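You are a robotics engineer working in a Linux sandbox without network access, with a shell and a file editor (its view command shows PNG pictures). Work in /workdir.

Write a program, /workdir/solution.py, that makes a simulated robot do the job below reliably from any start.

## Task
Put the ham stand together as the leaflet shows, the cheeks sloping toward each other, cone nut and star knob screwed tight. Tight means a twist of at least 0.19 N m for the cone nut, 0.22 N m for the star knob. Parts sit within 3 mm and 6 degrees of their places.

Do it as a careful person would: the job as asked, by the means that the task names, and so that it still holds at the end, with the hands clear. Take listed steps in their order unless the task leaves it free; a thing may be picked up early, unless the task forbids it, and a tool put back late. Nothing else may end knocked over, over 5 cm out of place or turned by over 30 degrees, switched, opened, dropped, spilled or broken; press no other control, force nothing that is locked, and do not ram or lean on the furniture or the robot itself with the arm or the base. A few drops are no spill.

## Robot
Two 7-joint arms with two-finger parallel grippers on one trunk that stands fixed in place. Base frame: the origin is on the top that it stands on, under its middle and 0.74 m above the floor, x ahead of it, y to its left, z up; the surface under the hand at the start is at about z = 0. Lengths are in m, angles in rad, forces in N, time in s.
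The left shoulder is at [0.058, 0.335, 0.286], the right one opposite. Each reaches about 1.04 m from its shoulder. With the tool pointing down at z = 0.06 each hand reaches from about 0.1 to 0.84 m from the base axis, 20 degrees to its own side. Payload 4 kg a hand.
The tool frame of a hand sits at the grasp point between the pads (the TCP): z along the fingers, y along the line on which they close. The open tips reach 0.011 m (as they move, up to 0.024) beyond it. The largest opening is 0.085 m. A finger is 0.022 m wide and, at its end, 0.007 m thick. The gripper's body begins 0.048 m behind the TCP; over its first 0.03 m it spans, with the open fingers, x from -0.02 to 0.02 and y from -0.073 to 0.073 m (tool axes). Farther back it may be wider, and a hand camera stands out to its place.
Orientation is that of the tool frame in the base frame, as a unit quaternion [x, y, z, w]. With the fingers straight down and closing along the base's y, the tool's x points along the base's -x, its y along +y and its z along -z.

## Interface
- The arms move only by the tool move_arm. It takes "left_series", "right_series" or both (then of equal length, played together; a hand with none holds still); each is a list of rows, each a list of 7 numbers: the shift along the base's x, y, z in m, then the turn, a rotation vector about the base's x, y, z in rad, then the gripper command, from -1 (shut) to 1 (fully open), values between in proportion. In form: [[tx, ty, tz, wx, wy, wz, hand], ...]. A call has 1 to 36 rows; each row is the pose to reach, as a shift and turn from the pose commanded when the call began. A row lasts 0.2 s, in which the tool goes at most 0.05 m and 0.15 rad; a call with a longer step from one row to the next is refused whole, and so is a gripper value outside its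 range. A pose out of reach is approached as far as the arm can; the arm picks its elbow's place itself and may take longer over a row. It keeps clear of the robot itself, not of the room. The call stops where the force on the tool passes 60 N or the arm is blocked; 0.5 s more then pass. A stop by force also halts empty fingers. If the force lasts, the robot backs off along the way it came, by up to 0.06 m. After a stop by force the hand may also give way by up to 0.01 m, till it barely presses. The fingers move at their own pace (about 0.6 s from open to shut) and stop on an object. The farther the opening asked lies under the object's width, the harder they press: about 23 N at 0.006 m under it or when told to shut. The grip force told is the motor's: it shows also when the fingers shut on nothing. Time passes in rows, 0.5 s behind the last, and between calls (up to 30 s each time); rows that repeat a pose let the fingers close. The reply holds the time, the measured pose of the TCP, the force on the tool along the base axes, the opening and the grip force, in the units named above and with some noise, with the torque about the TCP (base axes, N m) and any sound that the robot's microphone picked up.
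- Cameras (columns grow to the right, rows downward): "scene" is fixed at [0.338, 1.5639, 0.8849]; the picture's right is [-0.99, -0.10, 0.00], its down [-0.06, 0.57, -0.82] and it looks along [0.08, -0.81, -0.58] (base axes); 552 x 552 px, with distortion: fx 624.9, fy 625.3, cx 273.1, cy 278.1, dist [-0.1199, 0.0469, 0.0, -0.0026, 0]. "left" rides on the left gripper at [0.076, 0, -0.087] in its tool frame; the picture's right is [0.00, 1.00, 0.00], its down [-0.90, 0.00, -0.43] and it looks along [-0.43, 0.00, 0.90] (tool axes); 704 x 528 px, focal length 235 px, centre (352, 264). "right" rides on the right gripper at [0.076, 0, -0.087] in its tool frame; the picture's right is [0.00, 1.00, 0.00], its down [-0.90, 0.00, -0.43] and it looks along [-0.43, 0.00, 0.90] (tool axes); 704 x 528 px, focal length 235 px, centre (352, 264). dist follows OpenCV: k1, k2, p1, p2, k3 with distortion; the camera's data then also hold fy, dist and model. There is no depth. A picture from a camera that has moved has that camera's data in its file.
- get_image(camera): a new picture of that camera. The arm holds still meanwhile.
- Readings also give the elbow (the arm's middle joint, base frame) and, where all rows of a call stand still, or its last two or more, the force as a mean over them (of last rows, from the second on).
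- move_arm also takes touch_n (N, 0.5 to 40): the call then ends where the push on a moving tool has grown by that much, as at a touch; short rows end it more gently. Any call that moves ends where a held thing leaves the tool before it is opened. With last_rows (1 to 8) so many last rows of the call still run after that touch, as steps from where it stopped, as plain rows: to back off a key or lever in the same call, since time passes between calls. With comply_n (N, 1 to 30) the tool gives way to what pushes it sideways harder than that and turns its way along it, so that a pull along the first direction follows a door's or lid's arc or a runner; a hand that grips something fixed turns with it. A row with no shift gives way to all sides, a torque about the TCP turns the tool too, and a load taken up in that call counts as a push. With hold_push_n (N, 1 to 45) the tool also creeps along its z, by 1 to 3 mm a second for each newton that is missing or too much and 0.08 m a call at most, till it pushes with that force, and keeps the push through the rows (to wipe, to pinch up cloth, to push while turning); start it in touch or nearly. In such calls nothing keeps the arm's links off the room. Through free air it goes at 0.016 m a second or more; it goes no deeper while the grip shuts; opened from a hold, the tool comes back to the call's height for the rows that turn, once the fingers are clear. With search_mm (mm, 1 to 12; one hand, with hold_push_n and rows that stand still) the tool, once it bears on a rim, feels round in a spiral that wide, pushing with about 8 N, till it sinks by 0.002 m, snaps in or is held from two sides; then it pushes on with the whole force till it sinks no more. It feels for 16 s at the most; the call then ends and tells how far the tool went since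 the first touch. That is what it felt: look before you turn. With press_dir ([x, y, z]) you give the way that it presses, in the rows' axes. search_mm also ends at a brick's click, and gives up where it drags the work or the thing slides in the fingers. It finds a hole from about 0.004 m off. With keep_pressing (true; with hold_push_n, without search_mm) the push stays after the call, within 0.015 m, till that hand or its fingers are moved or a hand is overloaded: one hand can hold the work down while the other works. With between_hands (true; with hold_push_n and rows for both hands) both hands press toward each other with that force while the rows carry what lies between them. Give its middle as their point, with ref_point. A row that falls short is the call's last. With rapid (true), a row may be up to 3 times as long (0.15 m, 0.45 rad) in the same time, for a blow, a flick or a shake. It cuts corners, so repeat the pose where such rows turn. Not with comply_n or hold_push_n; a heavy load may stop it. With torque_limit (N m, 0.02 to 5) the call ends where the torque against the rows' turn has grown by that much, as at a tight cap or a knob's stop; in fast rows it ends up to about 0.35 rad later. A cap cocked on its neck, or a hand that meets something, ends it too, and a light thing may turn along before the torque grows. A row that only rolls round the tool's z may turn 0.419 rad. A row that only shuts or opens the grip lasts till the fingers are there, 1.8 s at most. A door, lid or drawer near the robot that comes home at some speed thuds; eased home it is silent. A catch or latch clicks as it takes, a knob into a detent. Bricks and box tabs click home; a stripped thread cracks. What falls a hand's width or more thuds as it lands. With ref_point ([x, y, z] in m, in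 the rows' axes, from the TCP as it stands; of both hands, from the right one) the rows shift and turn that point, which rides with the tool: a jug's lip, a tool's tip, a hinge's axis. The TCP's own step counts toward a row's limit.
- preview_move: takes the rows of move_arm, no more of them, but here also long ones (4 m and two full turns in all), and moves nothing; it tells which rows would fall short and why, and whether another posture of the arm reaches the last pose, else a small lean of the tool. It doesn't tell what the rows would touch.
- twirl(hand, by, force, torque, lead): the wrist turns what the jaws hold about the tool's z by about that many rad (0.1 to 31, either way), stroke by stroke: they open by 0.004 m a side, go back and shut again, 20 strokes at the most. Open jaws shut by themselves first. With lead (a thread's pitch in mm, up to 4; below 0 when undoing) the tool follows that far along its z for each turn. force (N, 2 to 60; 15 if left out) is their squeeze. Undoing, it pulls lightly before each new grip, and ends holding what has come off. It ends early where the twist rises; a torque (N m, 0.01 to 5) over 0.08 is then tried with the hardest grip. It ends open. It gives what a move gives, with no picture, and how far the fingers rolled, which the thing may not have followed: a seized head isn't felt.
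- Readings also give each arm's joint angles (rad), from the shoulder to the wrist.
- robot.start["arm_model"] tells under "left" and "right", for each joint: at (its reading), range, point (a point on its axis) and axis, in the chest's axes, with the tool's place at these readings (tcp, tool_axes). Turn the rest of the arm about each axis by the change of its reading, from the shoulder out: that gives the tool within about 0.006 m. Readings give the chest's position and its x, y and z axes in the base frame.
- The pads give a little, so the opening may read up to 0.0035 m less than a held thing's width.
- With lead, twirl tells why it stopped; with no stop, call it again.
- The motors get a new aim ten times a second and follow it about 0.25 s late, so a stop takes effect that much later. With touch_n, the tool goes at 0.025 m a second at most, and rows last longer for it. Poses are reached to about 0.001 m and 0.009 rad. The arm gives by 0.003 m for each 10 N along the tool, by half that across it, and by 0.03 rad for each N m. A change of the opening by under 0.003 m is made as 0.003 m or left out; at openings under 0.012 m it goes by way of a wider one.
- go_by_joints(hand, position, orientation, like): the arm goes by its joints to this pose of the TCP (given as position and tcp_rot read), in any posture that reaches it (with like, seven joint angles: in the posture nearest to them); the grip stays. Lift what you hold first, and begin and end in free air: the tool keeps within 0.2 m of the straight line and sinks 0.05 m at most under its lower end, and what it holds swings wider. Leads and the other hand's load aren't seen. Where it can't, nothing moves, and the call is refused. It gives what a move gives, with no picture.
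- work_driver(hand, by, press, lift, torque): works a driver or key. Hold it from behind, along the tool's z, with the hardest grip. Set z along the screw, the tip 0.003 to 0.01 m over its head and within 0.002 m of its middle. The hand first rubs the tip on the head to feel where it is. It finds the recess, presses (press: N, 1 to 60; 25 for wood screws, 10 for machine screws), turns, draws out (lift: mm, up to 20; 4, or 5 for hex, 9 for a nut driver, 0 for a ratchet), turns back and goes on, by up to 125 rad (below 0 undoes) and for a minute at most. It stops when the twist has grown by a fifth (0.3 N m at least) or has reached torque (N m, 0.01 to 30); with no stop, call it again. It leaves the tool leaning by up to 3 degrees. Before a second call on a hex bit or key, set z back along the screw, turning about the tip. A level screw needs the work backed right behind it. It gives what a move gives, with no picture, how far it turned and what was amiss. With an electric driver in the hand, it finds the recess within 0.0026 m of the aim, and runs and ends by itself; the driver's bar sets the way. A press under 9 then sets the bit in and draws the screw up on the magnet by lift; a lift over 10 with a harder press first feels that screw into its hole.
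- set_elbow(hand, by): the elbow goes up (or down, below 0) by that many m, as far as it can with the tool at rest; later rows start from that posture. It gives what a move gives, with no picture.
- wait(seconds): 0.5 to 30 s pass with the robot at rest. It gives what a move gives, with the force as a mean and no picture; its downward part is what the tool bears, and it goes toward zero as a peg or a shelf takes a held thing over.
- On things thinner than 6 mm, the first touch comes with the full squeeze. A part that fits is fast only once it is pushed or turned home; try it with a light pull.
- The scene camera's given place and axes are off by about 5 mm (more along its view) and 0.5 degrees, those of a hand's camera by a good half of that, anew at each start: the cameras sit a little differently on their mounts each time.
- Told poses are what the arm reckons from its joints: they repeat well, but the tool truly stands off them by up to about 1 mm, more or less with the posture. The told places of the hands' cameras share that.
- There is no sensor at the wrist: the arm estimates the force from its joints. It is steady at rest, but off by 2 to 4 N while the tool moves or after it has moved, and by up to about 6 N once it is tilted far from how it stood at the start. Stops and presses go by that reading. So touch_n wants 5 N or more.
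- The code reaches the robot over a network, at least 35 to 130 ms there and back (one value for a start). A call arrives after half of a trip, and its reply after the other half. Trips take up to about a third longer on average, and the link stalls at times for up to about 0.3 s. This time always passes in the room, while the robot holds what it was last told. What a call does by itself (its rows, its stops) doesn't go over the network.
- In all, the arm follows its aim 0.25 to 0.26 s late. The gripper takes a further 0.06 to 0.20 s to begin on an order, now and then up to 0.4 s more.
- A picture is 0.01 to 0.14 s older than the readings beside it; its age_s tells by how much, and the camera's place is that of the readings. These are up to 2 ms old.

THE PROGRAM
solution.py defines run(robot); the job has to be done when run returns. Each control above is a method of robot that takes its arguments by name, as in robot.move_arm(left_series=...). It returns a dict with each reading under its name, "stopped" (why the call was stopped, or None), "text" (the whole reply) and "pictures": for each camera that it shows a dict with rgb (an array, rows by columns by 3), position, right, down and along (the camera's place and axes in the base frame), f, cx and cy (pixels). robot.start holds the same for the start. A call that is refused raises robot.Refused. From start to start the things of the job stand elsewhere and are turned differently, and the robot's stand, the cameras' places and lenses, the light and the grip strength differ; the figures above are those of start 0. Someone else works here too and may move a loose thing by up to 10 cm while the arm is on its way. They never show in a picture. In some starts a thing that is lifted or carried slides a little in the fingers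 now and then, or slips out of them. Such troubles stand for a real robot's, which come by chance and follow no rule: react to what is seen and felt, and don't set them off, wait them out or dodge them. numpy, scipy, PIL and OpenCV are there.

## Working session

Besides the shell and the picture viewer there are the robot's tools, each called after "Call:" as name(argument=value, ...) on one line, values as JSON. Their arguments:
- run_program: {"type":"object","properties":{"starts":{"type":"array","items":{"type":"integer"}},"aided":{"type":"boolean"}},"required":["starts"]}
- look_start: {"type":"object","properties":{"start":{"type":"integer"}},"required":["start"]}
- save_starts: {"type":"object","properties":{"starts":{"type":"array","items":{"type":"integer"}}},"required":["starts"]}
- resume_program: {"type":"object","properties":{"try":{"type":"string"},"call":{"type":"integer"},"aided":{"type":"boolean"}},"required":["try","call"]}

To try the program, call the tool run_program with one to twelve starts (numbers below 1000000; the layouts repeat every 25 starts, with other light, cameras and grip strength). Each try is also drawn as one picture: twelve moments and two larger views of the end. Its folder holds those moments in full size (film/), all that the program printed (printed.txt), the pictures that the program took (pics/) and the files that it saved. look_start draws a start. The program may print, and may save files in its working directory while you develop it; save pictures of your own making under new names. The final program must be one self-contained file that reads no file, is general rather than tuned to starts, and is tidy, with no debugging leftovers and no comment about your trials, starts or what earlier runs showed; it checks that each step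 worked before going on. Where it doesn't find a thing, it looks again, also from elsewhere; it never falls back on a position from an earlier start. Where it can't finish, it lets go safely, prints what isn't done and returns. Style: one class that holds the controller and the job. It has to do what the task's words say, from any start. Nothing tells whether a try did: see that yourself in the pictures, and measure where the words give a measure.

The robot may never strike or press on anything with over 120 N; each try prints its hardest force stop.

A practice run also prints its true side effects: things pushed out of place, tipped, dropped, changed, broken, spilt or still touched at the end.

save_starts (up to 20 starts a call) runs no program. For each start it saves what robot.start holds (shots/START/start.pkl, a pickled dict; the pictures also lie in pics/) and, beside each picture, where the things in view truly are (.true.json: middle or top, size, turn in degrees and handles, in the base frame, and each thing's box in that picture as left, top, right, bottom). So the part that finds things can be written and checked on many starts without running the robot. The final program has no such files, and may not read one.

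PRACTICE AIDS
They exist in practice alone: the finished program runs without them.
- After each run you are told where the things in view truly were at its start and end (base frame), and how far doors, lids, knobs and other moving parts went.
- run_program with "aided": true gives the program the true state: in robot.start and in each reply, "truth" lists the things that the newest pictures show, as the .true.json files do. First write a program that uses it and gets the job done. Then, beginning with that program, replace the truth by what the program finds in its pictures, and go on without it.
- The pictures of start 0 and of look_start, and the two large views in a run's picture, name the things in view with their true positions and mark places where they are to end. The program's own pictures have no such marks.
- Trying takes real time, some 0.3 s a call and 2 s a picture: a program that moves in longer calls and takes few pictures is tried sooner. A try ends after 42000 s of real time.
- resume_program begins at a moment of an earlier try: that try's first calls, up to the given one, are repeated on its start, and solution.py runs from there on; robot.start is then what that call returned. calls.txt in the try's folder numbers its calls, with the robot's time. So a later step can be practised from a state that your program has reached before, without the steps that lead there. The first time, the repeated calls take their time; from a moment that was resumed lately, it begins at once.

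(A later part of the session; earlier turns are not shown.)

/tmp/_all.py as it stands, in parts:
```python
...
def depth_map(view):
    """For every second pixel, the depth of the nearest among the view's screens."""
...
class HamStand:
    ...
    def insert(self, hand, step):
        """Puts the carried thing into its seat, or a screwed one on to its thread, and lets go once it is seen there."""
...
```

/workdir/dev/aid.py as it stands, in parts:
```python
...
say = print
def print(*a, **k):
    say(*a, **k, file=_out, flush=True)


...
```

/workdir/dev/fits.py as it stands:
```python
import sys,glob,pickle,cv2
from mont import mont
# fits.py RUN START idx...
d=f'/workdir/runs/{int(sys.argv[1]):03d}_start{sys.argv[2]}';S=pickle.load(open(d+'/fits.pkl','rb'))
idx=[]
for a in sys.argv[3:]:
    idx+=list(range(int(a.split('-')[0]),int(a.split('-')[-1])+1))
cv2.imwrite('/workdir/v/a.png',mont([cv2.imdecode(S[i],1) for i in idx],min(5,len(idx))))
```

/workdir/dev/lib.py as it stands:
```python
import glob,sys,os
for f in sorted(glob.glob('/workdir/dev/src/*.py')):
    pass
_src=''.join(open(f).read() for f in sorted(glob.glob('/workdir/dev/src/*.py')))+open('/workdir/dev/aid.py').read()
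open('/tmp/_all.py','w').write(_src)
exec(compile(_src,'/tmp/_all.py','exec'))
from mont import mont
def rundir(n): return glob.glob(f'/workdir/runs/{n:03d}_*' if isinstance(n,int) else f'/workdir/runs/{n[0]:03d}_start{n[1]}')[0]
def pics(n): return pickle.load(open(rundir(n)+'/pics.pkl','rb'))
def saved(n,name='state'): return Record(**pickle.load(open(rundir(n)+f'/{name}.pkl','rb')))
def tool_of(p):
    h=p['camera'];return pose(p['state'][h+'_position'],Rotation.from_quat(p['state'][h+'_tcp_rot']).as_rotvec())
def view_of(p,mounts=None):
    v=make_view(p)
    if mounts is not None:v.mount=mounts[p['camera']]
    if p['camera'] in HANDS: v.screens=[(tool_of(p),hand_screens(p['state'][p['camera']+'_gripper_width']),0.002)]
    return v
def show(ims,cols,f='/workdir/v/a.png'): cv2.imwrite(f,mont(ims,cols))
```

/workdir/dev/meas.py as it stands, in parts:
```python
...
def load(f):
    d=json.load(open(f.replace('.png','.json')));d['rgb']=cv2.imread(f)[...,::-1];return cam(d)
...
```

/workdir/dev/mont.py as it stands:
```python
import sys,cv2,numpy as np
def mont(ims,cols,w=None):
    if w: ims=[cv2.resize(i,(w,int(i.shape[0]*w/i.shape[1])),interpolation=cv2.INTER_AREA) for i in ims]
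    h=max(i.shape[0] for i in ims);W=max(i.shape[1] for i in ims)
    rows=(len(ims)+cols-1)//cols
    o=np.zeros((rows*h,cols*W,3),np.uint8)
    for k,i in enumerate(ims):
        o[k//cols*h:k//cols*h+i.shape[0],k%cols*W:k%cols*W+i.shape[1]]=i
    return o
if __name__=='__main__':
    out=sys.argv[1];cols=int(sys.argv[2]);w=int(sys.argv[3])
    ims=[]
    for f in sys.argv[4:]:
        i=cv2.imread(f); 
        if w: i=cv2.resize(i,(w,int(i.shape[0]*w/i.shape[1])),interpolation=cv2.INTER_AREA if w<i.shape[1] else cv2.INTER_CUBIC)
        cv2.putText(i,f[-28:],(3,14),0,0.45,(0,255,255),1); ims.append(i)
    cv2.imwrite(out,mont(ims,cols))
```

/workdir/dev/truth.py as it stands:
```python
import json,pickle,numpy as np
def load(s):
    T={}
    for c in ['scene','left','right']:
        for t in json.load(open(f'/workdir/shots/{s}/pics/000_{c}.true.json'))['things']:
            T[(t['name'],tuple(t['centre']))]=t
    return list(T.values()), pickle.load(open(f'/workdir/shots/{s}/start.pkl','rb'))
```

Call:
run_program(starts=[104,113,121,100], aided=true)

```text
start 104: the program ran to its end; ended at 3671 s after 1736 calls; force stops 0; side effects: none; picture: runs/020_start104/film.png
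truly, at the start (base frame, m): ham stand board middle [0.543, -0.251, 0.02], turned 143.0 degrees; stand post middle [0.319, 0.148, 0.1], turned 98.0 degrees; stand arm middle [0.263, -0.002, 0.009], turned 106.0 degrees; hoof rest middle [0.136, -0.088, 0.049], turned 147.0 degrees; side cheek middle [0.504, -0.477, 0.039], turned 56.0 degrees; side cheek middle [0.749, -0.48, 0.039], turned -171.0 degrees; steel dish middle [0.845, -0.377, 0.008], turned -105.0 degrees; cone nut middle [0.684, -0.436, 0.014], turned 178.0 degrees; star knob middle [0.114, 0.017, 0.014], turned -59.0 degrees; leaflet middle [0.31, -0.539, 0.133], turned 139.0 degrees; parts block middle [0.182, -0.118, 0.013], turned 147.0 degrees; cheek holder middle [0.686, -0.545, 0.013], turned 135.0 degrees
truly, at the end (base frame, m): ham stand board middle [0.543, -0.251, 0.02], turned 143.0 degrees; stand post middle [0.437, -0.172, 0.107], turned 53.0 degrees; stand arm middle [0.466, -0.195, 0.186], turned 141.0 degrees; hoof rest middle [0.468, -0.195, 0.199], turned 146.0 degrees; side cheek middle [0.573, -0.219, 0.047], turned -38.0 degrees; side cheek middle [0.52, -0.289, 0.047], turned 143.0 degrees; steel dish middle [0.627, -0.315, 0.036], turned -113.0 degrees; cone nut middle [0.626, -0.315, 0.051], turned -151.0 degrees; star knob middle [0.44, -0.173, 0.21], turned -20.0 degrees; leaflet middle [0.31, -0.54, 0.133], turned 139.0 degrees
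built 7 calls 1736 troubles cheek:305 cheek:361 hoof:1039 hoof:1112 hoof:1185 hoof:1262 hoof:1336 hoof:1409 hoof:1487 hoof:1574

start 113: the program ran to its end; ended at 1550 s after 692 calls; force stops 0; side effects: none; picture: runs/020_start113/film.png
truly, at the start (base frame, m): ham stand board middle [0.564, -0.358, 0.02], turned -145.0 degrees; stand post middle [0.265, 0.001, 0.1], turned 95.0 degrees; stand arm middle [0.393, -0.069, 0.009], turned 102.0 degrees; hoof rest middle [0.183, -0.115, 0.049], turned 117.0 degrees; side cheek middle [0.817, -0.557, 0.039], turned -98.0 degrees; side cheek middle [0.588, -0.673, 0.039], turned -92.0 degrees; steel dish middle [0.725, -0.489, 0.008], turned 133.0 degrees; cone nut middle [0.698, -0.718, 0.014], turned 148.0 degrees; star knob middle [0.51, -0.157, 0.014], turned -3.0 degrees; leaflet middle [0.274, -0.557, 0.133], turned 134.0 degrees; cheek holder middle [0.686, -0.615, 0.013], turned 135.0 degrees; parts block middle [0.209, -0.164, 0.013], turned 117.0 degrees
truly, at the end (base frame, m): ham stand board middle [0.565, -0.358, 0.02], turned -145.0 degrees; stand post middle [0.457, -0.434, 0.107], turned 35.0 degrees; stand arm middle [0.487, -0.412, 0.186], turned -145.0 degrees; hoof rest middle [0.517, -0.392, 0.217], turned 35.0 degrees; side cheek middle [0.543, -0.319, 0.047], turned 35.0 degrees; side cheek middle [0.594, -0.391, 0.047], turned -145.0 degrees; steel dish middle [0.651, -0.297, 0.036], turned 150.0 degrees; cone nut middle [0.65, -0.297, 0.051], turned -96.0 degrees; star knob middle [0.459, -0.432, 0.21], turned -95.0 degrees; leaflet middle [0.274, -0.557, 0.133], turned 134.0 degrees
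built 8 calls 692 troubles knob:516

start 121: the program ran to its end; ended at 3852 s after 2221 calls; force stops 0; side effects: none; picture: runs/020_start121/film.png
truly, at the start (base frame, m): ham stand board middle [0.51, -0.264, 0.02], turned -151.0 degrees; stand post middle [0.287, -0.248, 0.1], turned 151.0 degrees; stand arm middle [0.218, 0.08, 0.009], turned 60.0 degrees; hoof rest middle [0.27, -0.057, 0.049], turned 118.0 degrees; side cheek middle [0.555, -0.469, 0.039], turned -169.0 degrees; side cheek middle [0.775, -0.711, 0.039], turned -103.0 degrees; steel dish middle [0.75, -0.442, 0.008], turned -60.0 degrees; cone nut middle [0.613, -0.588, 0.014], turned 165.0 degrees; star knob middle [0.405, -0.041, 0.014], turned -37.0 degrees; leaflet middle [0.328, -0.537, 0.133], turned 131.0 degrees; cheek holder middle [0.721, -0.58, 0.013], turned 135.0 degrees; parts block middle [0.296, -0.105, 0.013], turned 118.0 degrees
truly, at the end (base frame, m): ham stand board middle [0.508, -0.246, 0.02], turned -147.0 degrees; stand post middle [0.394, -0.319, 0.106], turned 123.0 degrees; stand arm middle [0.559, -0.43, 0.018], turned -60.0 degrees; hoof rest middle [0.27, -0.057, 0.049], turned 118.0 degrees; side cheek middle [0.584, -0.336, 0.012], turned -147.0 degrees; side cheek middle [0.536, -0.281, 0.047], turned -147.0 degrees; steel dish middle [0.596, -0.19, 0.036], turned -41.0 degrees; cone nut middle [0.596, -0.19, 0.051], turned -13.0 degrees; star knob middle [0.405, -0.041, 0.014], turned -37.0 degrees; leaflet middle [0.327, -0.537, 0.133], turned 131.0 degrees
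built 5 calls 2221 troubles nut:174 cheek:397 cheek:455 cheek:502 cheek:613 cheek:711 cheek:871 cheek:951 cheek:1095 cheek:1124 cheek:1173 cheek:1212 cheek:1249 cheek:1360 cheek:1568 arm:1798 arm:1984 arm:2025 arm:2068 arm:2116 arm:2160 arm:2202

start 100: the program ran to its end; ended at 2012 s after 928 calls; force stops 0; side effects: none; picture: runs/020_start100/film.png
truly, at the start (base frame, m): ham stand board middle [0.445, 0.381, 0.02], turned -134.0 degrees; stand post middle [0.259, 0.25, 0.1], turned -168.0 degrees; stand arm middle [0.288, 0.487, 0.009], turned 53.0 degrees; hoof rest middle [0.218, 0.082, 0.049], turned -142.0 degrees; side cheek middle [0.774, 0.659, 0.039], turned 82.0 degrees; side cheek middle [0.662, 0.736, 0.039], turned 99.0 degrees; steel dish middle [0.497, 0.684, 0.008], turned 43.0 degrees; cone nut middle [0.744, 0.413, 0.014], turned -173.0 degrees; star knob middle [0.102, 0.049, 0.014], turned 161.0 degrees; parts block middle [0.261, 0.116, 0.013], turned -142.0 degrees; leaflet middle [0.579, 0.158, 0.133], turned -130.0 degrees; cheek holder middle [0.651, 0.58, 0.013], turned -135.0 degrees
truly, at the end (base frame, m): ham stand board middle [0.445, 0.38, 0.02], turned -134.0 degrees; stand post middle [0.259, 0.25, 0.1], turned -168.0 degrees; stand arm middle [0.288, 0.487, 0.009], turned 53.0 degrees; hoof rest middle [0.218, 0.082, 0.049], turned -142.0 degrees; side cheek middle [0.774, 0.659, 0.039], turned 82.0 degrees; side cheek middle [0.417, 0.415, 0.047], turned 46.0 degrees; steel dish middle [0.518, 0.455, 0.036], turned 21.0 degrees; cone nut middle [0.518, 0.456, 0.051], turned 20.0 degrees; star knob middle [0.102, 0.049, 0.014], turned 161.0 degrees
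built 3 calls 928 troubles cheek:405 cheek:487 cheek:601 cheek:653 cheek:689 cheek:710 cheek:731 cheek:767 cheek:793 cheek:819 cheek:839 cheek:873 cheek:891 cheek:915
```

```bash
cd /workdir; head -60 runs/020_start113/log.txt | cut -c1-150
```

```text
    seek board v3 r0.80 merit 0.75 err [-2.6 -3.7 -1.2] tilt 0/0 dyaw -1 #0 2.9s
    calibrate 6 [-1.2 -0.3 -0.8] [0.03 0.11 0.29] err [0.9 2.1 -1.4] tilt 0/0 dyaw -0
    seek leaflet v6 r0.60 merit 0.57 err [9.9 23.1 -0.5] tilt 1/0 dyaw 0 #1 3.4s
    seek block v6 r0.80 merit 0.91 err [-0.1 2.5 -2.7] tilt 0/0 dyaw 0 #2 3.3s
    seek holder v6 r0.80 merit 0.99 err [0.8 2.2 -3.7] tilt 0/0 dyaw -0 #3 3.5s
    seek post v6 r0.80 merit 0.81 err [0.8 2.2 -1.9] tilt 0/0 dyaw -0 #4 3.5s
    seek arm v6 r0.80 merit 0.85 err [0.4 2.8 -2.1] tilt 0/0 dyaw -0 #5 3.2s
    seek hoof rest v6 r0.80 merit 0.52 err [0.7 2.2 -2.1] tilt 0/0 dyaw -1 #6 4.8s
    seek first cheek v6 r0.80 merit 0.94 err [0.8 2.7 -3.2] tilt 0/0 dyaw 0 #7 3.5s
    seek second cheek v6 r0.80 merit 0.84 err [1.3 2.9 -3.3] tilt 0/0 dyaw 0 #8 2.5s
    seek steel dish v6 r0.80 merit 0.85 err [0.7 3.1 -3.1] tilt 0/0 dyaw 0 #9 1.8s
    seek cone nut v6 r0.80 merit 0.62 err [0.6 3.9 -3.0] tilt 90/90 dyaw 0 #10 1.3s
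    seek star knob v6 r0.80 merit 0.65 err [0.3 2.4 -2.2] tilt 0/0 dyaw 0 #11 1.6s
===== steel dish call 39 t 99.5
   locate steel dish 39
    calibrate 6 [-0.4 -0.6 -3.0] [-0.14 -0.    0.24] err [0.6 1.6 0.8] tilt 0/0 dyaw -0
    regain steel dish merit 0.81 moved [-0.2 -1.0 2.4] 0.3deg err [0.5 2.1 -0.7] tilt 0/0 dyaw 0 #12 0.6s
    track steel dish 0.69 moved [0.0 0.2 0.8] [ 0.   0.  -0.4] err [0.6 2.3 0.1] tilt 0/0 dyaw 0 #13
   inspect steel dish False [75.0 -190.5 -26.9] 0.1deg
   plan steel dish right cost 2.40 direct True grip [54.9 0.0 28.4] z[-0.62  0.   -0.79] w0.0035 lean 38 0.0s
    track steel dish 0.83 moved [0.1 1.0 0.0] [ 0.  -0.   0.1] err [0.7 3.3 0.1] tilt 0/0 dyaw 0 #14
    inhand steel dish merit 0.85 moved [0.4 -0.3 3.0] 4.2deg err [0.8 0.6 -0.6] tilt 10/9 dyaw 0 #15 0.3s
    inhand steel dish merit 0.79 moved [-0.1 -0.6 0.3] 0.9deg err [0.8 1.0 -1.4] tilt 1/1 dyaw 0 #16 0.3s
    track board 0.87 moved [-0.4 -0.3 0.3] [-0.   0.2 -0.2] err [0.3 1.3 1.1] tilt 0/0 dyaw -0 #17
    inhand steel dish merit 0.83 moved [0.2 -0.1 -0.2] 0.2deg err [0.5 1.5 -1.2] tilt 0/0 dyaw 0 #18 0.3s
    lower True [-0.3 -0.4 -0.0] F[ 5.2 -0.7  1.5]
    inhand steel dish merit 0.84 moved [0.3 -0.2 -1.0] 0.3deg err [-0.1 1.7 -0.5] tilt 0/0 dyaw 0 #19 0.3s
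   locate steel dish 104
    regain steel dish merit 0.86 moved [0.1 -0.2 0.1] 0.3deg err [-0.0 1.5 -0.3] tilt 0/0 dyaw 0 #20 0.9s
    track steel dish 0.76 moved [0.0 0.0 0.0] [ 0.1 -0.1 -0.1] err [-0.0 1.5 -0.3] tilt 0/0 dyaw 0 #21
    track board 0.87 moved [0.2 -0.1 -0.6] [-0.2 -0.5  0.2] err [0.2 1.3 0.6] tilt 0/0 dyaw -0 #22
   inspect steel dish True [-0.3 -0.0 0.7] 0.5deg
===== cone nut call 119 t 240.2
   locate cone nut 119
    regain cone nut merit 0.84 moved [-0.2 -2.7 1.6] 1.9deg err [0.4 1.1 -1.5] tilt 90/90 dyaw 0 #23 1.1s
    track cone nut 0.78 moved [-0.2 0.0 0.7] [-0.  -0.  -0.1] err [0.2 1.2 -0.8] tilt 90/90 dyaw 0 #24
   inspect cone nut False [48.1 -420.3 -36.7] 89.7deg
   plan cone nut right cost 7.00 direct False grip [18.2 0.0 16.9] z[-0.97  0.   -0.26] w0.0265 lean 15 4.7s
    track cone nut 0.76 moved [-0.1 0.5 0.0] [0.  0.  0.1] err [0.1 1.7 -0.8] tilt 90/90 dyaw 0 #25
    inhand cone nut merit 0.81 moved [0.7 -1.1 0.5] 0.9deg err [0.8 0.7 0.1] tilt 91/91 dyaw 0 #26 0.3s
   set_down 141
    inhand cone nut merit 0.85 moved [1.1 0.2 -0.0] 0.3deg err [1.0 1.9 -0.0] tilt 90/90 dyaw 0 #27 0.3s
   locate cone nut 149
    regain cone nut merit 0.90 moved [-1.8 2.1 -0.4] 0.5deg err [0.9 2.1 -1.1] tilt 90/90 dyaw 0 #28 0.6s
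    track cone nut 0.85 moved [-0.1 -0.0 0.2] [-0.1  0.3  0.1] err [0.9 2.1 -0.8] tilt 90/90 dyaw 0 #29
   inspect cone nut False [59.7 -161.4 -36.7] 89.8deg
   plan cone nut right cost 2.30 direct True grip [10.2 0.0 27.6] z[-0.57  0.   -0.82] w0.0265 lean 55 0.1s
    track cone nut 0.83 moved [0.6 -0.1 0.0] [ 0.  -0.  -0.1] err [1.5 2.0 -0.8] tilt 90/90 dyaw 0 #30
    inhand cone nut merit 0.98 moved [0.3 -0.9 -1.2] 0.5deg err [0.5 1.7 0.9] tilt 89/90 dyaw 0 #31 0.3s
    inhand cone nut merit 0.88 moved [0.3 0.4 -2.0] 2.3deg err [1.5 -1.8 1.5] tilt 2/1 dyaw 0 #32 0.3s
    track board 0.87 moved [0.7 -0.6 1.0] [-0.   0.1  0.1] err [1.0 0.7 1.6] tilt 0/0 dyaw 0 #33
    inhand cone nut merit 0.86 moved [0.7 0.0 -0.9] 0.5deg err [1.4 -2.3 1.5] tilt 1/3 dyaw 0 #34 0.3s
    track board 0.85 moved [0.0 -0.2 0.0] [ 0. -0. -0.] err [1.0 0.4 1.6] tilt 0/0 dyaw 0 #35
    inhand cone nut merit 0.86 moved [-0.2 -0.2 0.3] 0.2deg err [2.0 -1.7 1.5] tilt 0/3 dyaw 0 #36 0.3s
    lower True [-5.8 -2.2 11.0] F[0.9 0.1 0.4]
    lower True [-0.3 -0.1 10.8] F[0.9 0.6 0.5]
    lower True [0.8 0.8 10.9] F[0.2 0.4 1.3]
    lower True [1.0 -2.2 8.8] F[1.6 0.5 0.4]
    inhand cone nut merit 0.80 moved [0.7 -0.4 1.3] 0.6deg err [2.3 -3.2 1.2] tilt 1/0 dyaw 0 #37 0.3s
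   locate cone nut 197
```

```bash
cd /workdir; sed -n '/===== second cheek/,$p' runs/020_start100/log.txt | cut -c1-150 | head -44
```

```text
===== second cheek call 329 t 749.8
   locate second cheek 329
    regain second cheek merit 0.14 moved [-3.4 -3.0 -7.2] 19.3deg err [571.7 -567.7 -28.1] tilt 84/0 dyaw -20 <<<BAD #76 0.5s
    seek second cheek v2 r0.12 merit 0.29 err [498.7 -642.7 -7.2] tilt 0/0 dyaw -1 <<<BAD #77 0.5s
    seek second cheek v2 r0.12 tumbled merit 0.30 err [498.2 -637.3 -4.1] tilt 56/0 dyaw 18 <<<BAD #78 0.5s
    regain second cheek merit 0.09 moved [-1.3 -4.6 3.5] 12.4deg err [573.9 -569.2 -17.4] tilt 90/0 dyaw 14 <<<BAD #79 0.7s
    seek second cheek v4 r0.19 merit 0.20 err [240.4 -662.0 -15.3] tilt 90/0 dyaw 38 <<<BAD #80 1.0s
    seek second cheek v4 r0.19 tumbled merit 0.30 err [650.7 -646.0 8.9] tilt 61/0 dyaw 30 <<<BAD #81 1.0s
    regain second cheek merit 0.14 moved [1.7 6.9 17.5] 8.5deg err [576.9 -557.8 -3.5] tilt 95/0 dyaw 24 <<<BAD #82 0.9s
    seek second cheek v6 r0.26 merit 0.23 err [331.4 -685.0 -28.3] tilt 118/0 dyaw -31 <<<BAD #83 1.6s
    seek second cheek v6 r0.26 tumbled merit 0.32 err [254.7 -684.5 12.4] tilt 51/0 dyaw 37 <<<BAD #84 1.6s
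    regain second cheek merit 0.10 moved [2.6 0.0 14.1] 9.4deg err [577.8 -564.6 -6.9] tilt 96/0 dyaw 39 <<<BAD #85 1.1s
    seek second cheek v8 r0.33 merit 0.25 err [425.3 -839.7 -7.7] tilt 0/0 dyaw -30 <<<BAD #86 2.3s
    seek second cheek v8 r0.33 tumbled merit 0.32 err [256.6 -684.0 11.3] tilt 59/0 dyaw 21 <<<BAD #87 2.2s
    regain second cheek merit 0.11 moved [0.6 9.0 -13.8] 6.3deg err [575.8 -555.7 -34.7] tilt 93/0 dyaw -9 <<<BAD #88 1.1s
    seek second cheek v9 r0.40 merit 0.28 err [427.7 -841.8 -18.8] tilt 90/0 dyaw -42 <<<BAD #89 2.4s
    seek second cheek v9 r0.40 tumbled merit 0.32 err [422.0 -824.3 -11.2] tilt 49/0 dyaw -20 <<<BAD #90 2.4s
    regain second cheek merit 0.13 moved [-6.2 -18.0 -11.9] 7.5deg err [569.0 -582.6 -32.8] tilt 86/0 dyaw -39 <<<BAD #91 1.5s
    seek second cheek v11 r0.47 merit 0.22 err [260.4 -400.2 -23.5] tilt 90/0 dyaw -32 <<<BAD #92 2.8s
    seek second cheek v11 r0.47 tumbled merit 0.29 err [273.3 -681.3 1.5] tilt 54/0 dyaw 36 <<<BAD #93 2.8s
    regain second cheek merit 0.12 moved [-9.9 -10.4 -5.2] 7.8deg err [565.3 -575.0 -26.2] tilt 86/0 dyaw -14 <<<BAD #94 1.7s
    seek second cheek v13 r0.54 merit 0.20 err [379.3 -741.4 -26.4] tilt 118/0 dyaw -36 <<<BAD #95 3.4s
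    seek second cheek v13 r0.54 tumbled merit 0.24 err [303.4 -695.4 -6.4] tilt 119/0 dyaw 29 <<<BAD #96 3.3s
    regain second cheek merit 0.11 moved [-3.9 1.2 12.9] 12.6deg err [571.3 -563.4 -8.1] tilt 93/0 dyaw -39 <<<BAD #97 1.5s
    seek second cheek v14 r0.61 merit 0.20 err [358.7 -719.4 -27.2] tilt 118/0 dyaw -36 <<<BAD #98 4.9s
    seek second cheek v14 r0.61 tumbled merit 0.24 err [392.3 -768.0 -24.1] tilt 82/0 dyaw 34 <<<BAD #99 3.7s
    regain second cheek merit 0.12 moved [-5.4 -6.0 -22.2] 4.6deg err [569.7 -570.7 -43.1] tilt 86/0 dyaw 39 <<<BAD #100 1.5s
    seek second cheek v15 r0.68 merit 0.22 err [304.9 -186.9 -28.5] tilt 118/0 dyaw -36 <<<BAD #101 3.6s
    seek second cheek v15 r0.68 tumbled merit 0.26 err [264.2 -687.1 9.2] tilt 49/0 dyaw -43 <<<BAD #102 3.9s
    regain second cheek merit 0.14 moved [0.4 6.8 18.4] 4.8deg err [575.5 -557.9 -2.5] tilt 94/0 dyaw 28 <<<BAD #103 1.7s
    seek second cheek v17 r0.75 merit 0.24 err [289.0 -205.7 -27.5] tilt 118/0 dyaw 42 <<<BAD #104 3.8s
    seek second cheek v17 r0.75 tumbled merit 0.34 err [511.7 -228.1 3.5] tilt 25/0 dyaw -31 <<<BAD #105 3.8s
second cheek: the second cheek was not found; trying again
!! TROUBLE 405 RuntimeError: the second cheek was not found
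   locate second cheek 416
    regain second cheek merit 0.10 moved [-2.3 -4.2 3.0] 10.8deg err [572.9 -568.8 -17.9] tilt 89/0 dyaw -19 <<<BAD #106 0.6s
    seek second cheek v2 r0.12 merit 0.29 err [499.5 -642.6 -7.7] tilt 0/0 dyaw 1 <<<BAD #107 0.5s
    seek second cheek v2 r0.12 tumbled merit 0.31 err [692.6 -639.4 -13.2] tilt 61/0 dyaw 29 <<<BAD #108 0.5s
    regain second cheek merit 0.16 moved [-7.6 -4.6 -18.1] 8.6deg err [567.6 -569.3 -39.1] tilt 84/0 dyaw 6 <<<BAD #109 0.8s
    seek second cheek v4 r0.19 merit 0.31 err [265.3 -677.7 -13.5] tilt 90/0 dyaw 41 <<<BAD #110 1.0s
    seek second cheek v4 r0.19 tumbled merit 0.34 err [275.6 -684.1 -3.2] tilt 108/0 dyaw -25 <<<BAD #111 1.0s
    regain second cheek merit 0.10 moved [2.6 3.3 -0.7] 4.4deg err [577.8 -561.3 -21.7] tilt 90/0 dyaw 25 <<<BAD #112 0.8s
    seek second cheek v6 r0.26 merit 0.30 err [457.4 -804.2 -19.3] tilt 90/0 dyaw -38 <<<BAD #113 1.3s
    seek second cheek v6 r0.26 tumbled merit 0.25 err [229.1 -675.2 0.3] tilt 35/0 dyaw -10 <<<BAD #114 1.5s
```

```bash
cd /workdir && for s in 100 104 113 121; do echo $s; grep "TROUBLE" runs/020_start$s/log.txt | cut -d' ' -f3,5- | cut -c1-70 | tr '\n' ';'; echo; done
```

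```text
100
405 the second cheek was not found;487 the second cheek was not found;601 the second cheek was not found;653 no hand can get at the second cheek;689 no hand can get at the second cheek;710 no hand can get at the second cheek;731 no hand can get at the second cheek;767 no hand can get at the second cheek;793 no hand can get at the second cheek;819 no hand can get at the second cheek;839 no hand can get at the second cheek;873 no hand can get at the second cheek;891 no hand can get at the second cheek;915 no hand can get at the second cheek;
104
305 the first cheek doesn't go in;361 the first cheek slipped out of the fingers;1039 the hoof rest was not found;1112 the hoof rest was not found;1185 the hoof rest was not found;1262 the hoof rest was not found;1336 the hoof rest was not found;1409 the hoof rest was not found;1487 the hoof rest was not found;1574 the hoof rest was not found;
113
516 the star knob did not go in;
121
174 the cone nut is not where it was seen;397 the first cheek doesn't go in;455 the first cheek slipped out of the fingers;502 the way to a free spot is blocked;613 the first cheek doesn't go in;711 the first cheek doesn't go in;871 the first cheek doesn't go in;951 the first cheek slipped out of the fingers;1095 the second cheek is out of reach;1124 the second cheek can't be carried to its place;1173 the way to a free spot is blocked;1212 the way to a free spot is blocked;1249 the way to a free spot is blocked;1360 the second cheek doesn't go in;1568 the board is not where it was;1798 the post is not where it was;1984 the post is not where it was;2025 the post is not where it was;2068 the post is not where it was;2116 the post is not where it was;2160 the post is not where it was;2202 the post is not where it was;
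```

```bash
cd /workdir && head -24 runs/020_start100/log.txt | cut -c1-130; rm -f v/a.png; python3 dev/fits.py 20 100 0-14
```

```text
    seek board v3 r0.80 merit 0.77 err [-0.1 -3.1 3.5] tilt 1/0 dyaw -0 #0 2.5s
    calibrate 6 [-1.9 -4.2 0.7] [-0.25  0.41  0.2 ] err [-1.6 0.2 3.4] tilt 1/0 dyaw -0
    seek leaflet v6 r0.60 merit 0.58 err [-18.1 11.9 1.9] tilt 1/0 dyaw 1 #1 2.8s
    seek block v6 r0.80 merit 0.63 err [-1.3 0.8 0.8] tilt 0/0 dyaw -0 #2 2.7s
    seek holder v6 r0.80 merit 0.88 err [-1.6 0.4 2.5] tilt 1/0 dyaw -0 #3 2.9s
    seek post v6 r0.80 merit 0.68 err [-1.5 1.7 1.0] tilt 0/0 dyaw 0 #4 2.9s
    seek arm v6 r0.80 merit 0.78 err [-1.8 1.1 0.1] tilt 0/0 dyaw 0 #5 3.1s
    seek hoof rest v6 r0.80 merit 0.52 err [-2.5 1.2 0.3] tilt 0/0 dyaw -0 #6 4.4s
    seek first cheek v6 r0.80 merit 0.36 err [-371.2 371.4 -0.1] tilt 0/0 dyaw 28 <<<BAD #7 3.1s
    seek second cheek v6 r0.80 merit 0.42 err [218.2 -808.7 -12.9] tilt 90/0 dyaw 11 <<<BAD #8 2.8s
    seek steel dish v6 r0.80 merit 0.72 err [-1.4 0.6 2.7] tilt 0/0 dyaw 0 #9 3.3s
    seek cone nut v6 r0.80 merit 0.62 err [-1.3 1.5 0.5] tilt 90/90 dyaw 0 #10 3.3s
    seek star knob v6 r0.80 merit 0.49 err [-1.4 0.9 0.3] tilt 0/0 dyaw 0 #11 3.3s
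===== steel dish call 37 t 86.0
   locate steel dish 37
    calibrate 6 [2.0 -2.1 3.1] [ 0.02  0.1  -0.04] err [-0.5 -0.3 1.3] tilt 0/0 dyaw -0
    regain steel dish merit 0.70 moved [1.0 -0.6 -3.3] 0.7deg err [-0.3 0.0 -0.6] tilt 1/0 dyaw 0 #12 0.6s
    seek steel dish v2 r0.12 merit 0.73 err [-0.4 0.0 -0.7] tilt 1/0 dyaw 0 #13 0.3s
    track steel dish 0.62 moved [0.3 -0.1 0.8] [-0.2 -0.6 -0. ] err [-0.1 -0.0 0.1] tilt 0/0 dyaw 0 #14
   inspect steel dish False [-20.7 227.8 -27.1] 0.3deg
   plan steel dish left cost 2.21 direct True grip [57.8 0.0 26.0] z[-0.77  0.   -0.64] w0.0035 lean 50 0.0s
    track steel dish 0.69 moved [-0.3 0.2 0.0] [-0. -0. -0.] err [-0.4 0.1 0.1] tilt 0/0 dyaw 0 #15
    inhand steel dish merit 0.73 moved [0.4 0.4 -2.0] 5.7deg err [-0.9 0.6 0.8] tilt 3/3 dyaw 0 #16 0.3s
    inhand steel dish merit 0.77 moved [-0.9 -0.0 0.6] 0.6deg err [-1.4 0.9 0.4] tilt 1/1 dyaw 0 #17 0.3s
```

View /workdir/v/a.png

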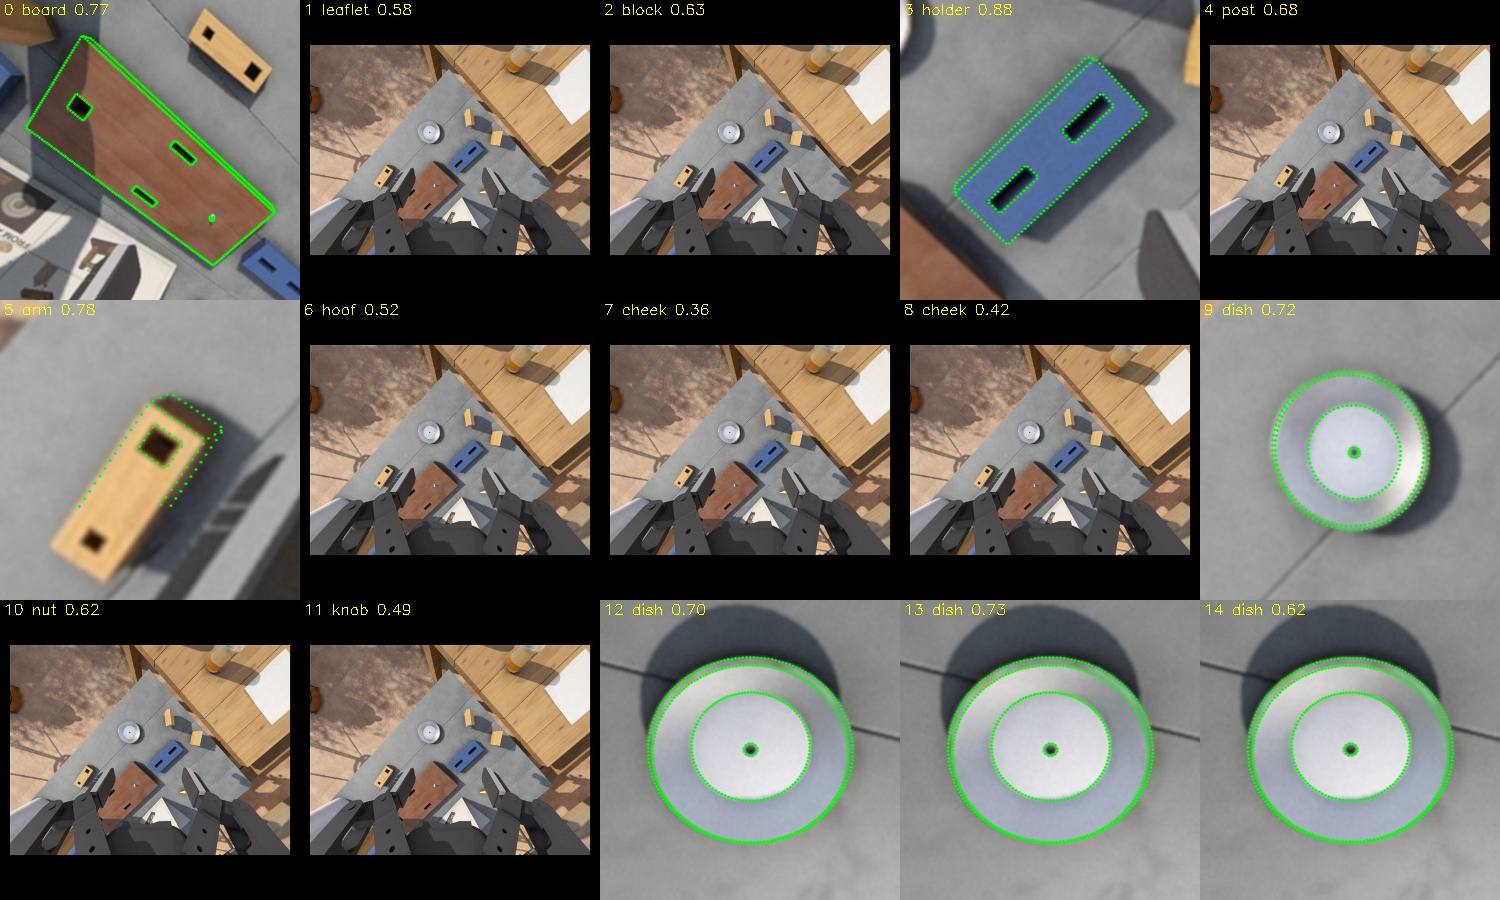

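```bash
cd /workdir && cat > dev/stats.py <<'EOF'
import re,sys,glob,collections,numpy as np
S=collections.defaultdict(list)
for r in sys.argv[1:]:
  for f in glob.glob(f'/workdir/runs/{int(r):03d}_*/log.txt'):
    for l in open(f):
        m=re.match(r'\s+(seek|regain|inhand|track) (.*?) (?:v\d+ r([\d.]+)( tumbled)? )?(?:merit )?(\d\.\d\d|-0\.\d\d) ',l)
        if m and 'err' in l:
            k=[x for x in('board','cheek','dish','nut','knob','hoof','post','arm','leaflet','block','holder') if x in m[2]][0]
            S[m[1],k,'BAD' in l].append(float(m[5]))
for w in('seek','regain','inhand','track'):
    for k in sorted({k for a,k,b in S if a==w}):
        g,b=S[w,k,False],S[w,k,True]
        print(f'{w:7}{k:8}','good',len(g),np.percentile(g,[0,5,50]).round(2) if g else'','| bad',len(b),np.percentile(b,[50,95,100]).round(2) if b else'')
EOF
python3 dev/stats.py 20
```

```text
seek   arm      good 15 [0.56 0.59 0.78] | bad 7 [0.34 0.66 0.75]
seek   block    good 4 [0.63 0.63 0.76] | bad 0 
seek   board    good 5 [0.52 0.57 0.77] | bad 0 
seek   cheek    good 25 [0.59 0.66 0.8 ] | bad 195 [0.29 0.56 0.8 ]
seek   dish     good 7 [0.62 0.63 0.72] | bad 0 
seek   holder   good 4 [0.7  0.73 0.94] | bad 0 
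seek   hoof     good 8 [0.52 0.52 0.58] | bad 192 [0.19 0.27 0.29]
seek   knob     good 4 [0.49 0.49 0.51] | bad 2 [0.23 0.25 0.25]
seek   leaflet  good 4 [0.57 0.57 0.59] | bad 0 
seek   nut      good 9 [0.53 0.57 0.7 ] | bad 0 
seek   post     good 10 [0.62 0.62 0.67] | bad 0 
regain arm      good 15 [0.51 0.55 0.8 ] | bad 9 [0.2  0.26 0.26]
regain board    good 0  | bad 1 [0.31 0.31 0.31]
regain cheek    good 35 [0.61 0.67 0.85] | bad 114 [0.13 0.4  0.77]
regain dish     good 8 [0.66 0.67 0.76] | bad 0 
regain hoof     good 8 [0.59 0.6  0.62] | bad 90 [0.11 0.14 0.14]
regain knob     good 7 [0.68 0.7  0.8 ] | bad 0 
regain nut      good 18 [0.67 0.68 0.84] | bad 2 [0.04 0.05 0.05]
regain post     good 6 [0.62 0.63 0.71] | bad 0 
inhand arm      good 69 [0.44 0.5  0.79] | bad 2 [0.16 0.19 0.19]
inhand cheek    good 85 [0.59 0.67 0.9 ] | bad 19 [0.77 0.86 0.89]
inhand dish     good 16 [0.55 0.56 0.77] | bad 0 
inhand hoof     good 29 [0.33 0.45 0.56] | bad 1 [0.6 0.6 0.6]
inhand knob     good 21 [0.42 0.46 0.54] | bad 0 
inhand nut      good 27 [0.77 0.8  0.88] | bad 0 
inhand post     good 12 [0.52 0.53 0.64] | bad 0 
track  arm      good 66 [0.48 0.57 0.82] | bad 0 
track  board    good 60 [0.66 0.7  0.86] | bad 3 [0.26 0.47 0.49]
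track  cheek    good 70 [0.62 0.69 0.77] | bad 15 [0.68 0.85 0.89]
track  dish     good 12 [0.59 0.6  0.69] | bad 0 
track  hoof     good 15 [0.7  0.7  0.75] | bad 0 
track  knob     good 10 [0.47 0.47 0.69] | bad 0 
track  nut      good 28 [0.67 0.68 0.78] | bad 1 [0.1 0.1 0.1]
track  post     good 27 [0.24 0.48 0.6 ] | bad 6 [0.12 0.13 0.13]
```

```bash
cd /workdir && sed -n '/===== first cheek/,/===== second/p' runs/020_start104/log.txt | cut -c1-135 | head -64
```

```text
===== first cheek call 217 t 561.3
   locate first cheek 217
    regain first cheek merit 1.02 moved [0.8 -0.6 -0.4] 0.4deg err [1.3 0.6 -1.9] tilt 0/0 dyaw -0 #43 1.0s
    track first cheek 0.77 moved [-0.5 -0.7 1.9] [0.1 0.  0.2] err [0.8 -0.1 -0.0] tilt 0/0 dyaw 0 #44
   inspect first cheek False [-70.8 -258.7 -6.3] 93.6deg
   plan first cheek right cost 0.00 direct True grip [0.0 -4.0 50.7] z[ 0.  0. -1.] w0.052000000000000005 lean 0 0.0s
    track first cheek 0.91 moved [1.0 0.2 0.0] [-0.  -0.  -0.2] err [1.8 0.1 -0.0] tilt 0/0 dyaw -0 #45
    inhand first cheek merit 1.09 moved [-1.1 -0.4 1.5] 7.3deg err [-0.3 0.7 -1.2] tilt 7/0 dyaw -0 #46 0.3s
    inhand first cheek merit 1.02 moved [-1.2 0.7 0.7] 0.3deg err [2.1 1.7 -1.7] tilt 1/7 dyaw -1 #47 0.3s
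    track board 0.89 moved [-1.5 0.1 -0.6] [-0.  -0.4 -0. ] err [-0.1 0.8 0.1] tilt 0/0 dyaw -1 #48
    inhand first cheek merit 0.95 moved [-0.1 -0.1 0.1] 1.3deg err [1.4 2.3 -1.8] tilt 2/7 dyaw -1 #49 0.3s
    lower True [-0.1 -0.3 19.1] F[-0.3  0.2  1.6]
    lower True [-0.3 -0.6 19.2] F[-1.2 -1.3  1.6]
    lower True [-0.5 -0.6 19.4] F[-1.3 -0.5  0. ]
    lower True [-0.0 1.0 19.4] F[-1.5 -0.3  1.8]
    lower True [0.9 -0.5 19.4] F[-0.2  0.7  2.3]
    lower True [0.5 0.7 19.6] F[-0.7 -0.7  1.3]
    lower True [-0.7 -0.0 19.3] F[-0.9 -0.8  1.5]
    lower True [0.3 -1.1 19.4] F[-0.8 -1.   1. ]
    lower True [-1.0 -0.7 19.3] F[ 0.6 -1.6  0.5]
    lower True [1.5 1.2 19.6] F[-0.4 -0.4  2.1]
    lower True [0.5 1.1 19.6] F[-0.2 -0.6  1.7]
    lower True [-1.3 -1.4 18.4] F[-2.1 -1.4  1.2]
    lower True [0.9 -2.1 20.1] F[-0.7 -0.6  1. ]
    lower True [1.5 -0.7 20.2] F[-0.5  0.6  1.6]
    lower True [-0.3 0.5 19.4] F[-0.3 -1.4  1.3]
    lower True [-0.9 -1.4 19.0] F[-1.6 -0.2  0.6]
    lower True [0.7 1.9 19.7] F[-0.9 -1.1  1.9]
    lower True [1.2 0.0 19.5] F[-0.5 -0.7  0.4]
    lower True [0.7 1.5 19.6] F[-1.4 -0.3  1.9]
    lower True [-1.3 1.4 20.5] F[-0.5  0.2  1.4]
first cheek: the first cheek doesn't go in; trying again
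!! TROUBLE 305 RuntimeError: the first cheek doesn't go in
    inhand first cheek merit 0.97 moved [0.2 0.1 0.1] 0.7deg err [1.8 1.8 -1.8] tilt 1/7 dyaw -0 #50 0.3s
   set_down 307
    inhand first cheek merit 0.99 moved [-0.2 -0.5 -0.2] 0.7deg err [1.6 1.8 -1.5] tilt 1/7 dyaw 0 #51 0.3s
   locate first cheek 318
    regain first cheek merit 0.03 moved [1.1 2.3 39.7] 6.0deg err [39.3 63.5 65.3] tilt 3/118 dyaw 10 <<<BAD #52 0.6s
    seek first cheek v2 r0.12 merit 0.93 err [0.8 0.5 -2.1] tilt 118/118 dyaw -0 #53 0.5s
    regain first cheek merit 0.00 moved [-0.2 0.4 0.2] 0.2deg err [37.9 61.7 25.7] tilt 1/118 dyaw 5 <<<BAD #54 0.8s
    seek first cheek v4 r0.19 merit 0.97 err [0.8 0.6 -1.9] tilt 118/118 dyaw -0 #55 1.1s
    track first cheek 0.82 moved [0.8 0.1 1.6] [-0.3 -0.  -0.1] err [1.6 0.6 -0.1] tilt 118/118 dyaw -0 #56
   locate first cheek 337
    regain first cheek merit 0.98 moved [-0.3 -0.2 -1.0] 0.5deg err [1.3 0.4 -1.1] tilt 118/118 dyaw -0 #57 0.6s
    track first cheek 0.79 moved [0.0 0.0 0.7] [-0.3  0.4 -0. ] err [1.3 0.3 -0.1] tilt 118/118 dyaw -0 #58
   inspect first cheek False [-139.5 -243.4 -33.1] 117.8deg
   plan first cheek right cost 10.94 direct False grip [0.0 -15.8 38.2] z[0.   0.87 0.5 ] w0.052000000000000005 lean 2 1.6s
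    track first cheek 0.77 moved [0.6 -0.1 0.0] [-0.   0.  -0.1] err [1.8 0.3 -0.1] tilt 118/118 dyaw -0 #59
    inhand first cheek merit 0.94 moved [-0.2 0.2 1.5] 0.6deg err [1.1 -0.1 -0.7] tilt 118/118 dyaw -1 #60 0.4s
   set_down 359
  [361] move_arm {} [446.7 -435.7 139.7] F [-0.9, -0.6, -0.2] T [0.13, -0.15, 0.06] w 0.022 2.9 stopped in row 5 (right hand): the held
first cheek: the first cheek slipped out of the fingers; trying again
!! TROUBLE 361 RuntimeError: the first cheek slipped out of the fingers
   locate first cheek 367
    regain first cheek merit 0.85 moved [7.1 -5.7 -1.4] 40.9deg err [-0.0 0.0 -1.3] tilt 117/118 dyaw -0 #61 0.6s
    track first cheek 0.70 moved [-0.3 -0.2 1.7] [ 0.6 -0.7  0.1] err [-0.1 -0.0 -0.2] tilt 118/118 dyaw -0 #62
   inspect first cheek False [-116.8 -217.8 -33.1] 120.4deg
   plan first cheek right cost 10.91 direct False grip [0.0 -15.8 38.2] z[0.   0.87 0.5 ] w0.052000000000000005 lean 2 1.5s
    track first cheek 0.69 moved [0.4 -0.3 0.0] [-0.   0.  -0.1] err [0.3 -0.2 -0.1] tilt 118/118 dyaw -0 #63
    inhand first cheek merit 0.87 moved [1.3 -0.2 1.3] 0.7deg err [1.4 0.4 -0.7] tilt 118/118 dyaw 0 #64 0.3s
   set_down 389
    inhand first cheek merit 0.80 moved [-1.4 1.3 0.2] 0.6deg err [2.3 1.3 -1.0] tilt 118/117 dyaw -0 #65 0.3s
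   locate first cheek 400
    regain first cheek merit 0.90 moved [-0.1 -0.1 -0.1] 0.1deg err [1.1 0.8 -1.4] tilt 118/118 dyaw -0 #66 1.0s
```

```bash
cd /workdir && rm -f v/a.png; python3 dev/fits.py 20 104 45-49 60 64 65; grep -n "inhand.*cheek" runs/020_start*/log.txt | awk '{print $(NF-4)}' | sort | uniq -c | sort -rn | head -20 | tr '\n' ';'
```

```text
     19 dyaw;      8 0/0;      7 1/7;      5 90/90;      3 115/118;      3 114/118;      3 1/8;      3 1/12;      3 1/1;      2 7/0;      2 2/5;      2 118/118;      2 116/117;      2 1/4;      2 0/3;      2 0/2;      2 0/1;      1 91/90;      1 9/1;      1 89/90;
```

View /workdir/v/a.png

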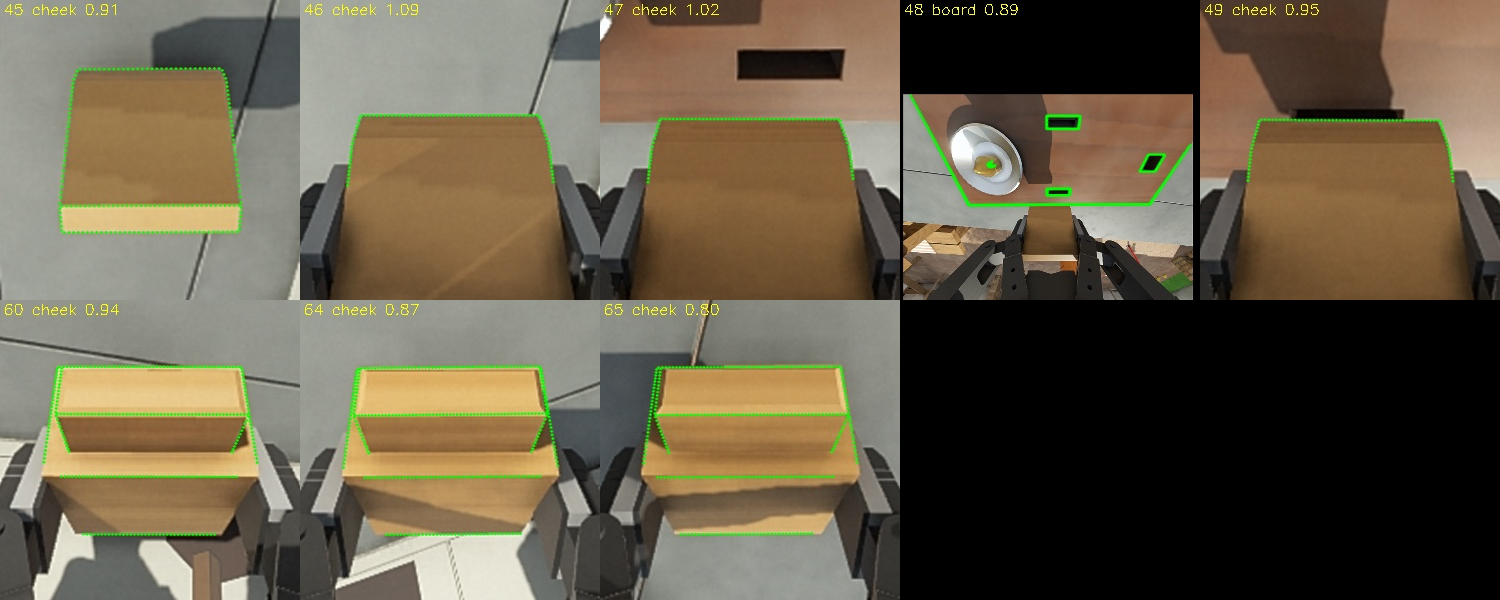

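```bash
cd /workdir/dev && python3 - <<'EOF'
s=open('lib.py').read()
s=s.replace("def pics(n): return pickle.load(open(rundir(n)+'/pics.pkl','rb'))","""class Pic(dict):
    def __missing__(s,k):
        if k!='rgb':raise KeyError(k)
        s['rgb']=cv2.imread(f"{s['dir']}/pics/{s['call']:03d}_{s['camera']}.png")[...,::-1];return s['rgb']
def pics(n): return [Pic(p,dir=rundir(n)) for p in pickle.load(open(rundir(n)+'/pics.pkl','rb'))]
def pic(n,call): return min(pics(n),key=lambda p:abs(p['call']-call))""")
s=s.replace("    if mounts is not None:v.mount=mounts[p['camera']]\n","    v.mount=p.get('mount',np.eye(4)).copy() if mounts is None else mounts[p['camera']];v.held={};v.aim=None\n")
open('lib.py','w').write(s)
EOF
cat > /tmp/t.py <<'EOF'
import sys;sys.path.insert(0,'/workdir/dev')
from lib import *
P=pics((20,104));say([(p['call'],round(p['state']['right_gripper_width'],3)) for p in P if 120<p['call']<260])
ims=[]
def draw(p):
    v=view_of(p);d=depth_map(v);m=cv2.resize(np.uint8(d<9),None,fx=4,fy=4,interpolation=cv2.INTER_NEAREST)
    im=cv2.resize(np.ascontiguousarray(v.rgb[...,::-1]),None,fx=2,fy=2,interpolation=cv2.INTER_CUBIC);im=np.uint8(255*(im/255)**.6)
    cv2.drawContours(im,cv2.findContours(m,cv2.RETR_LIST,cv2.CHAIN_APPROX_NONE)[0],-1,(0,0,255),1);return im[480:,304:1104]
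W=[p['state']['right_gripper_width'] for p in P]
for w in(.051,.085,.025,.002): ims.append(draw(P[int(np.argmin(np.abs(np.subtract(W[:70],w))))]))
show(ims,2)
EOF
rm -f ../v/a.png; python3 /tmp/t.py
```

```text
[(123, 0.085), (128, 0.06), (134, 0.04), (138, 0.04), (146, 0.085), (151, 0.085), (156, 0.06), (162, 0.026), (169, 0.026), (171, 0.026), (177, 0.026), (184, 0.085), (190, 0.085), (194, 0.06), (206, 0.085), (212, 0.085), (217, 0.085), (222, 0.085), (228, 0.085), (233, 0.07), (239, 0.052), (243, 0.052), (245, 0.052)][ WARN:0@0.278] global loadsave.cpp:275 findDecoder imread_('/workdir/runs/020_start104/pics/239_right.png'): can't open/read file: check file path/integrity
Traceback (most recent call last):
  File "/tmp/t.py", line 10, in <module>
    for w in(.051,.085,.025,.002): ims.append(draw(P[int(np.argmin(np.abs(np.subtract(W[:70],w))))]))
                                              ~~~~^^^^^^^^^^^^^^^^^^^^^^^^^^^^^^^^^^^^^^^^^^^^^^^^^^
  File "/tmp/t.py", line 6, in draw
    v=view_of(p);d=depth_map(v);m=cv2.resize(np.uint8(d<9),None,fx=4,fy=4,interpolation=cv2.INTER_NEAREST)
  File "/workdir/dev/lib.py", line 19, in view_of
    v=make_view(p)
  File "/tmp/_all.py", line 291, in make_view
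    rgb = np.asarray(picture["rgb"], np.uint8)
                     ~~~~~~~^^^^^^^
  File "/workdir/dev/lib.py", line 12, in __missing__
    s['rgb']=cv2.imread(f"{s['dir']}/pics/{s['call']:03d}_{s['camera']}.png")[...,::-1];return s['rgb']
             ~~~~~~~~~~~~~~~~~~~~~~~~~~~~~~~~~~~~~~~~~~~~~~~~~~~~~~~~~~~~~~~~^^^^^^^^^^
TypeError: 'NoneType' object is not subscriptable
```

View /workdir/v/a.png

```text
The path /workdir/v/a.png does not exist. Please provide a valid path.
```

```bash
cd /workdir; ls runs/020_start104/pics | grep png | tr '\n' ' ' | cut -c1-900; echo; ls runs/020_start104/pics | wc -l; python3 -c "
import pickle;P=pickle.load(open('runs/020_start104/pics.pkl','rb'));print(len(P),[p['call'] for p in P[:30]])"
```

```text
000_left.png 000_right.png 000_scene.png 017_right.png 023_right.png 026_right.png 031_right.png 036_right.png 041_right.png 046_right.png 051_right.png 059_right.png 067_right.png 073_right.png 079_right.png 083_right.png 088_right.png 094_right.png 1003_right.png 1009_right.png 100_right.png 1013_right.png 1017_right.png 1023_right.png 1028_right.png 1032_right.png 1036_right.png 1041_right.png 1049_right.png 1057_left.png 1062_left.png 1068_left.png 1073_left.png 1078_left.png 107_right.png 1084_left.png 1094_left.png 1100_right.png 1102_right.png 1109_right.png 1113_right.png 1119_right.png 111_right.png 1124_right.png 1129_right.png 1134_right.png 1138_right.png 1142_right.png 1149_right.png 114_right.png 1154_right.png 1161_left.png 1168_right.png 1176_right.png 117_right.png 1184_right.png 1188_right.png 1194_right.png 1199_right.png 1204_right.png 1209_right.png 1215_right.png 12

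602
298 [13, 18, 21, 25, 29, 33, 37, 41, 47, 53, 58, 63, 66, 70, 75, 80, 86, 90, 92, 95, 102, 108, 113, 117, 123, 128, 134, 138, 146, 151]
```

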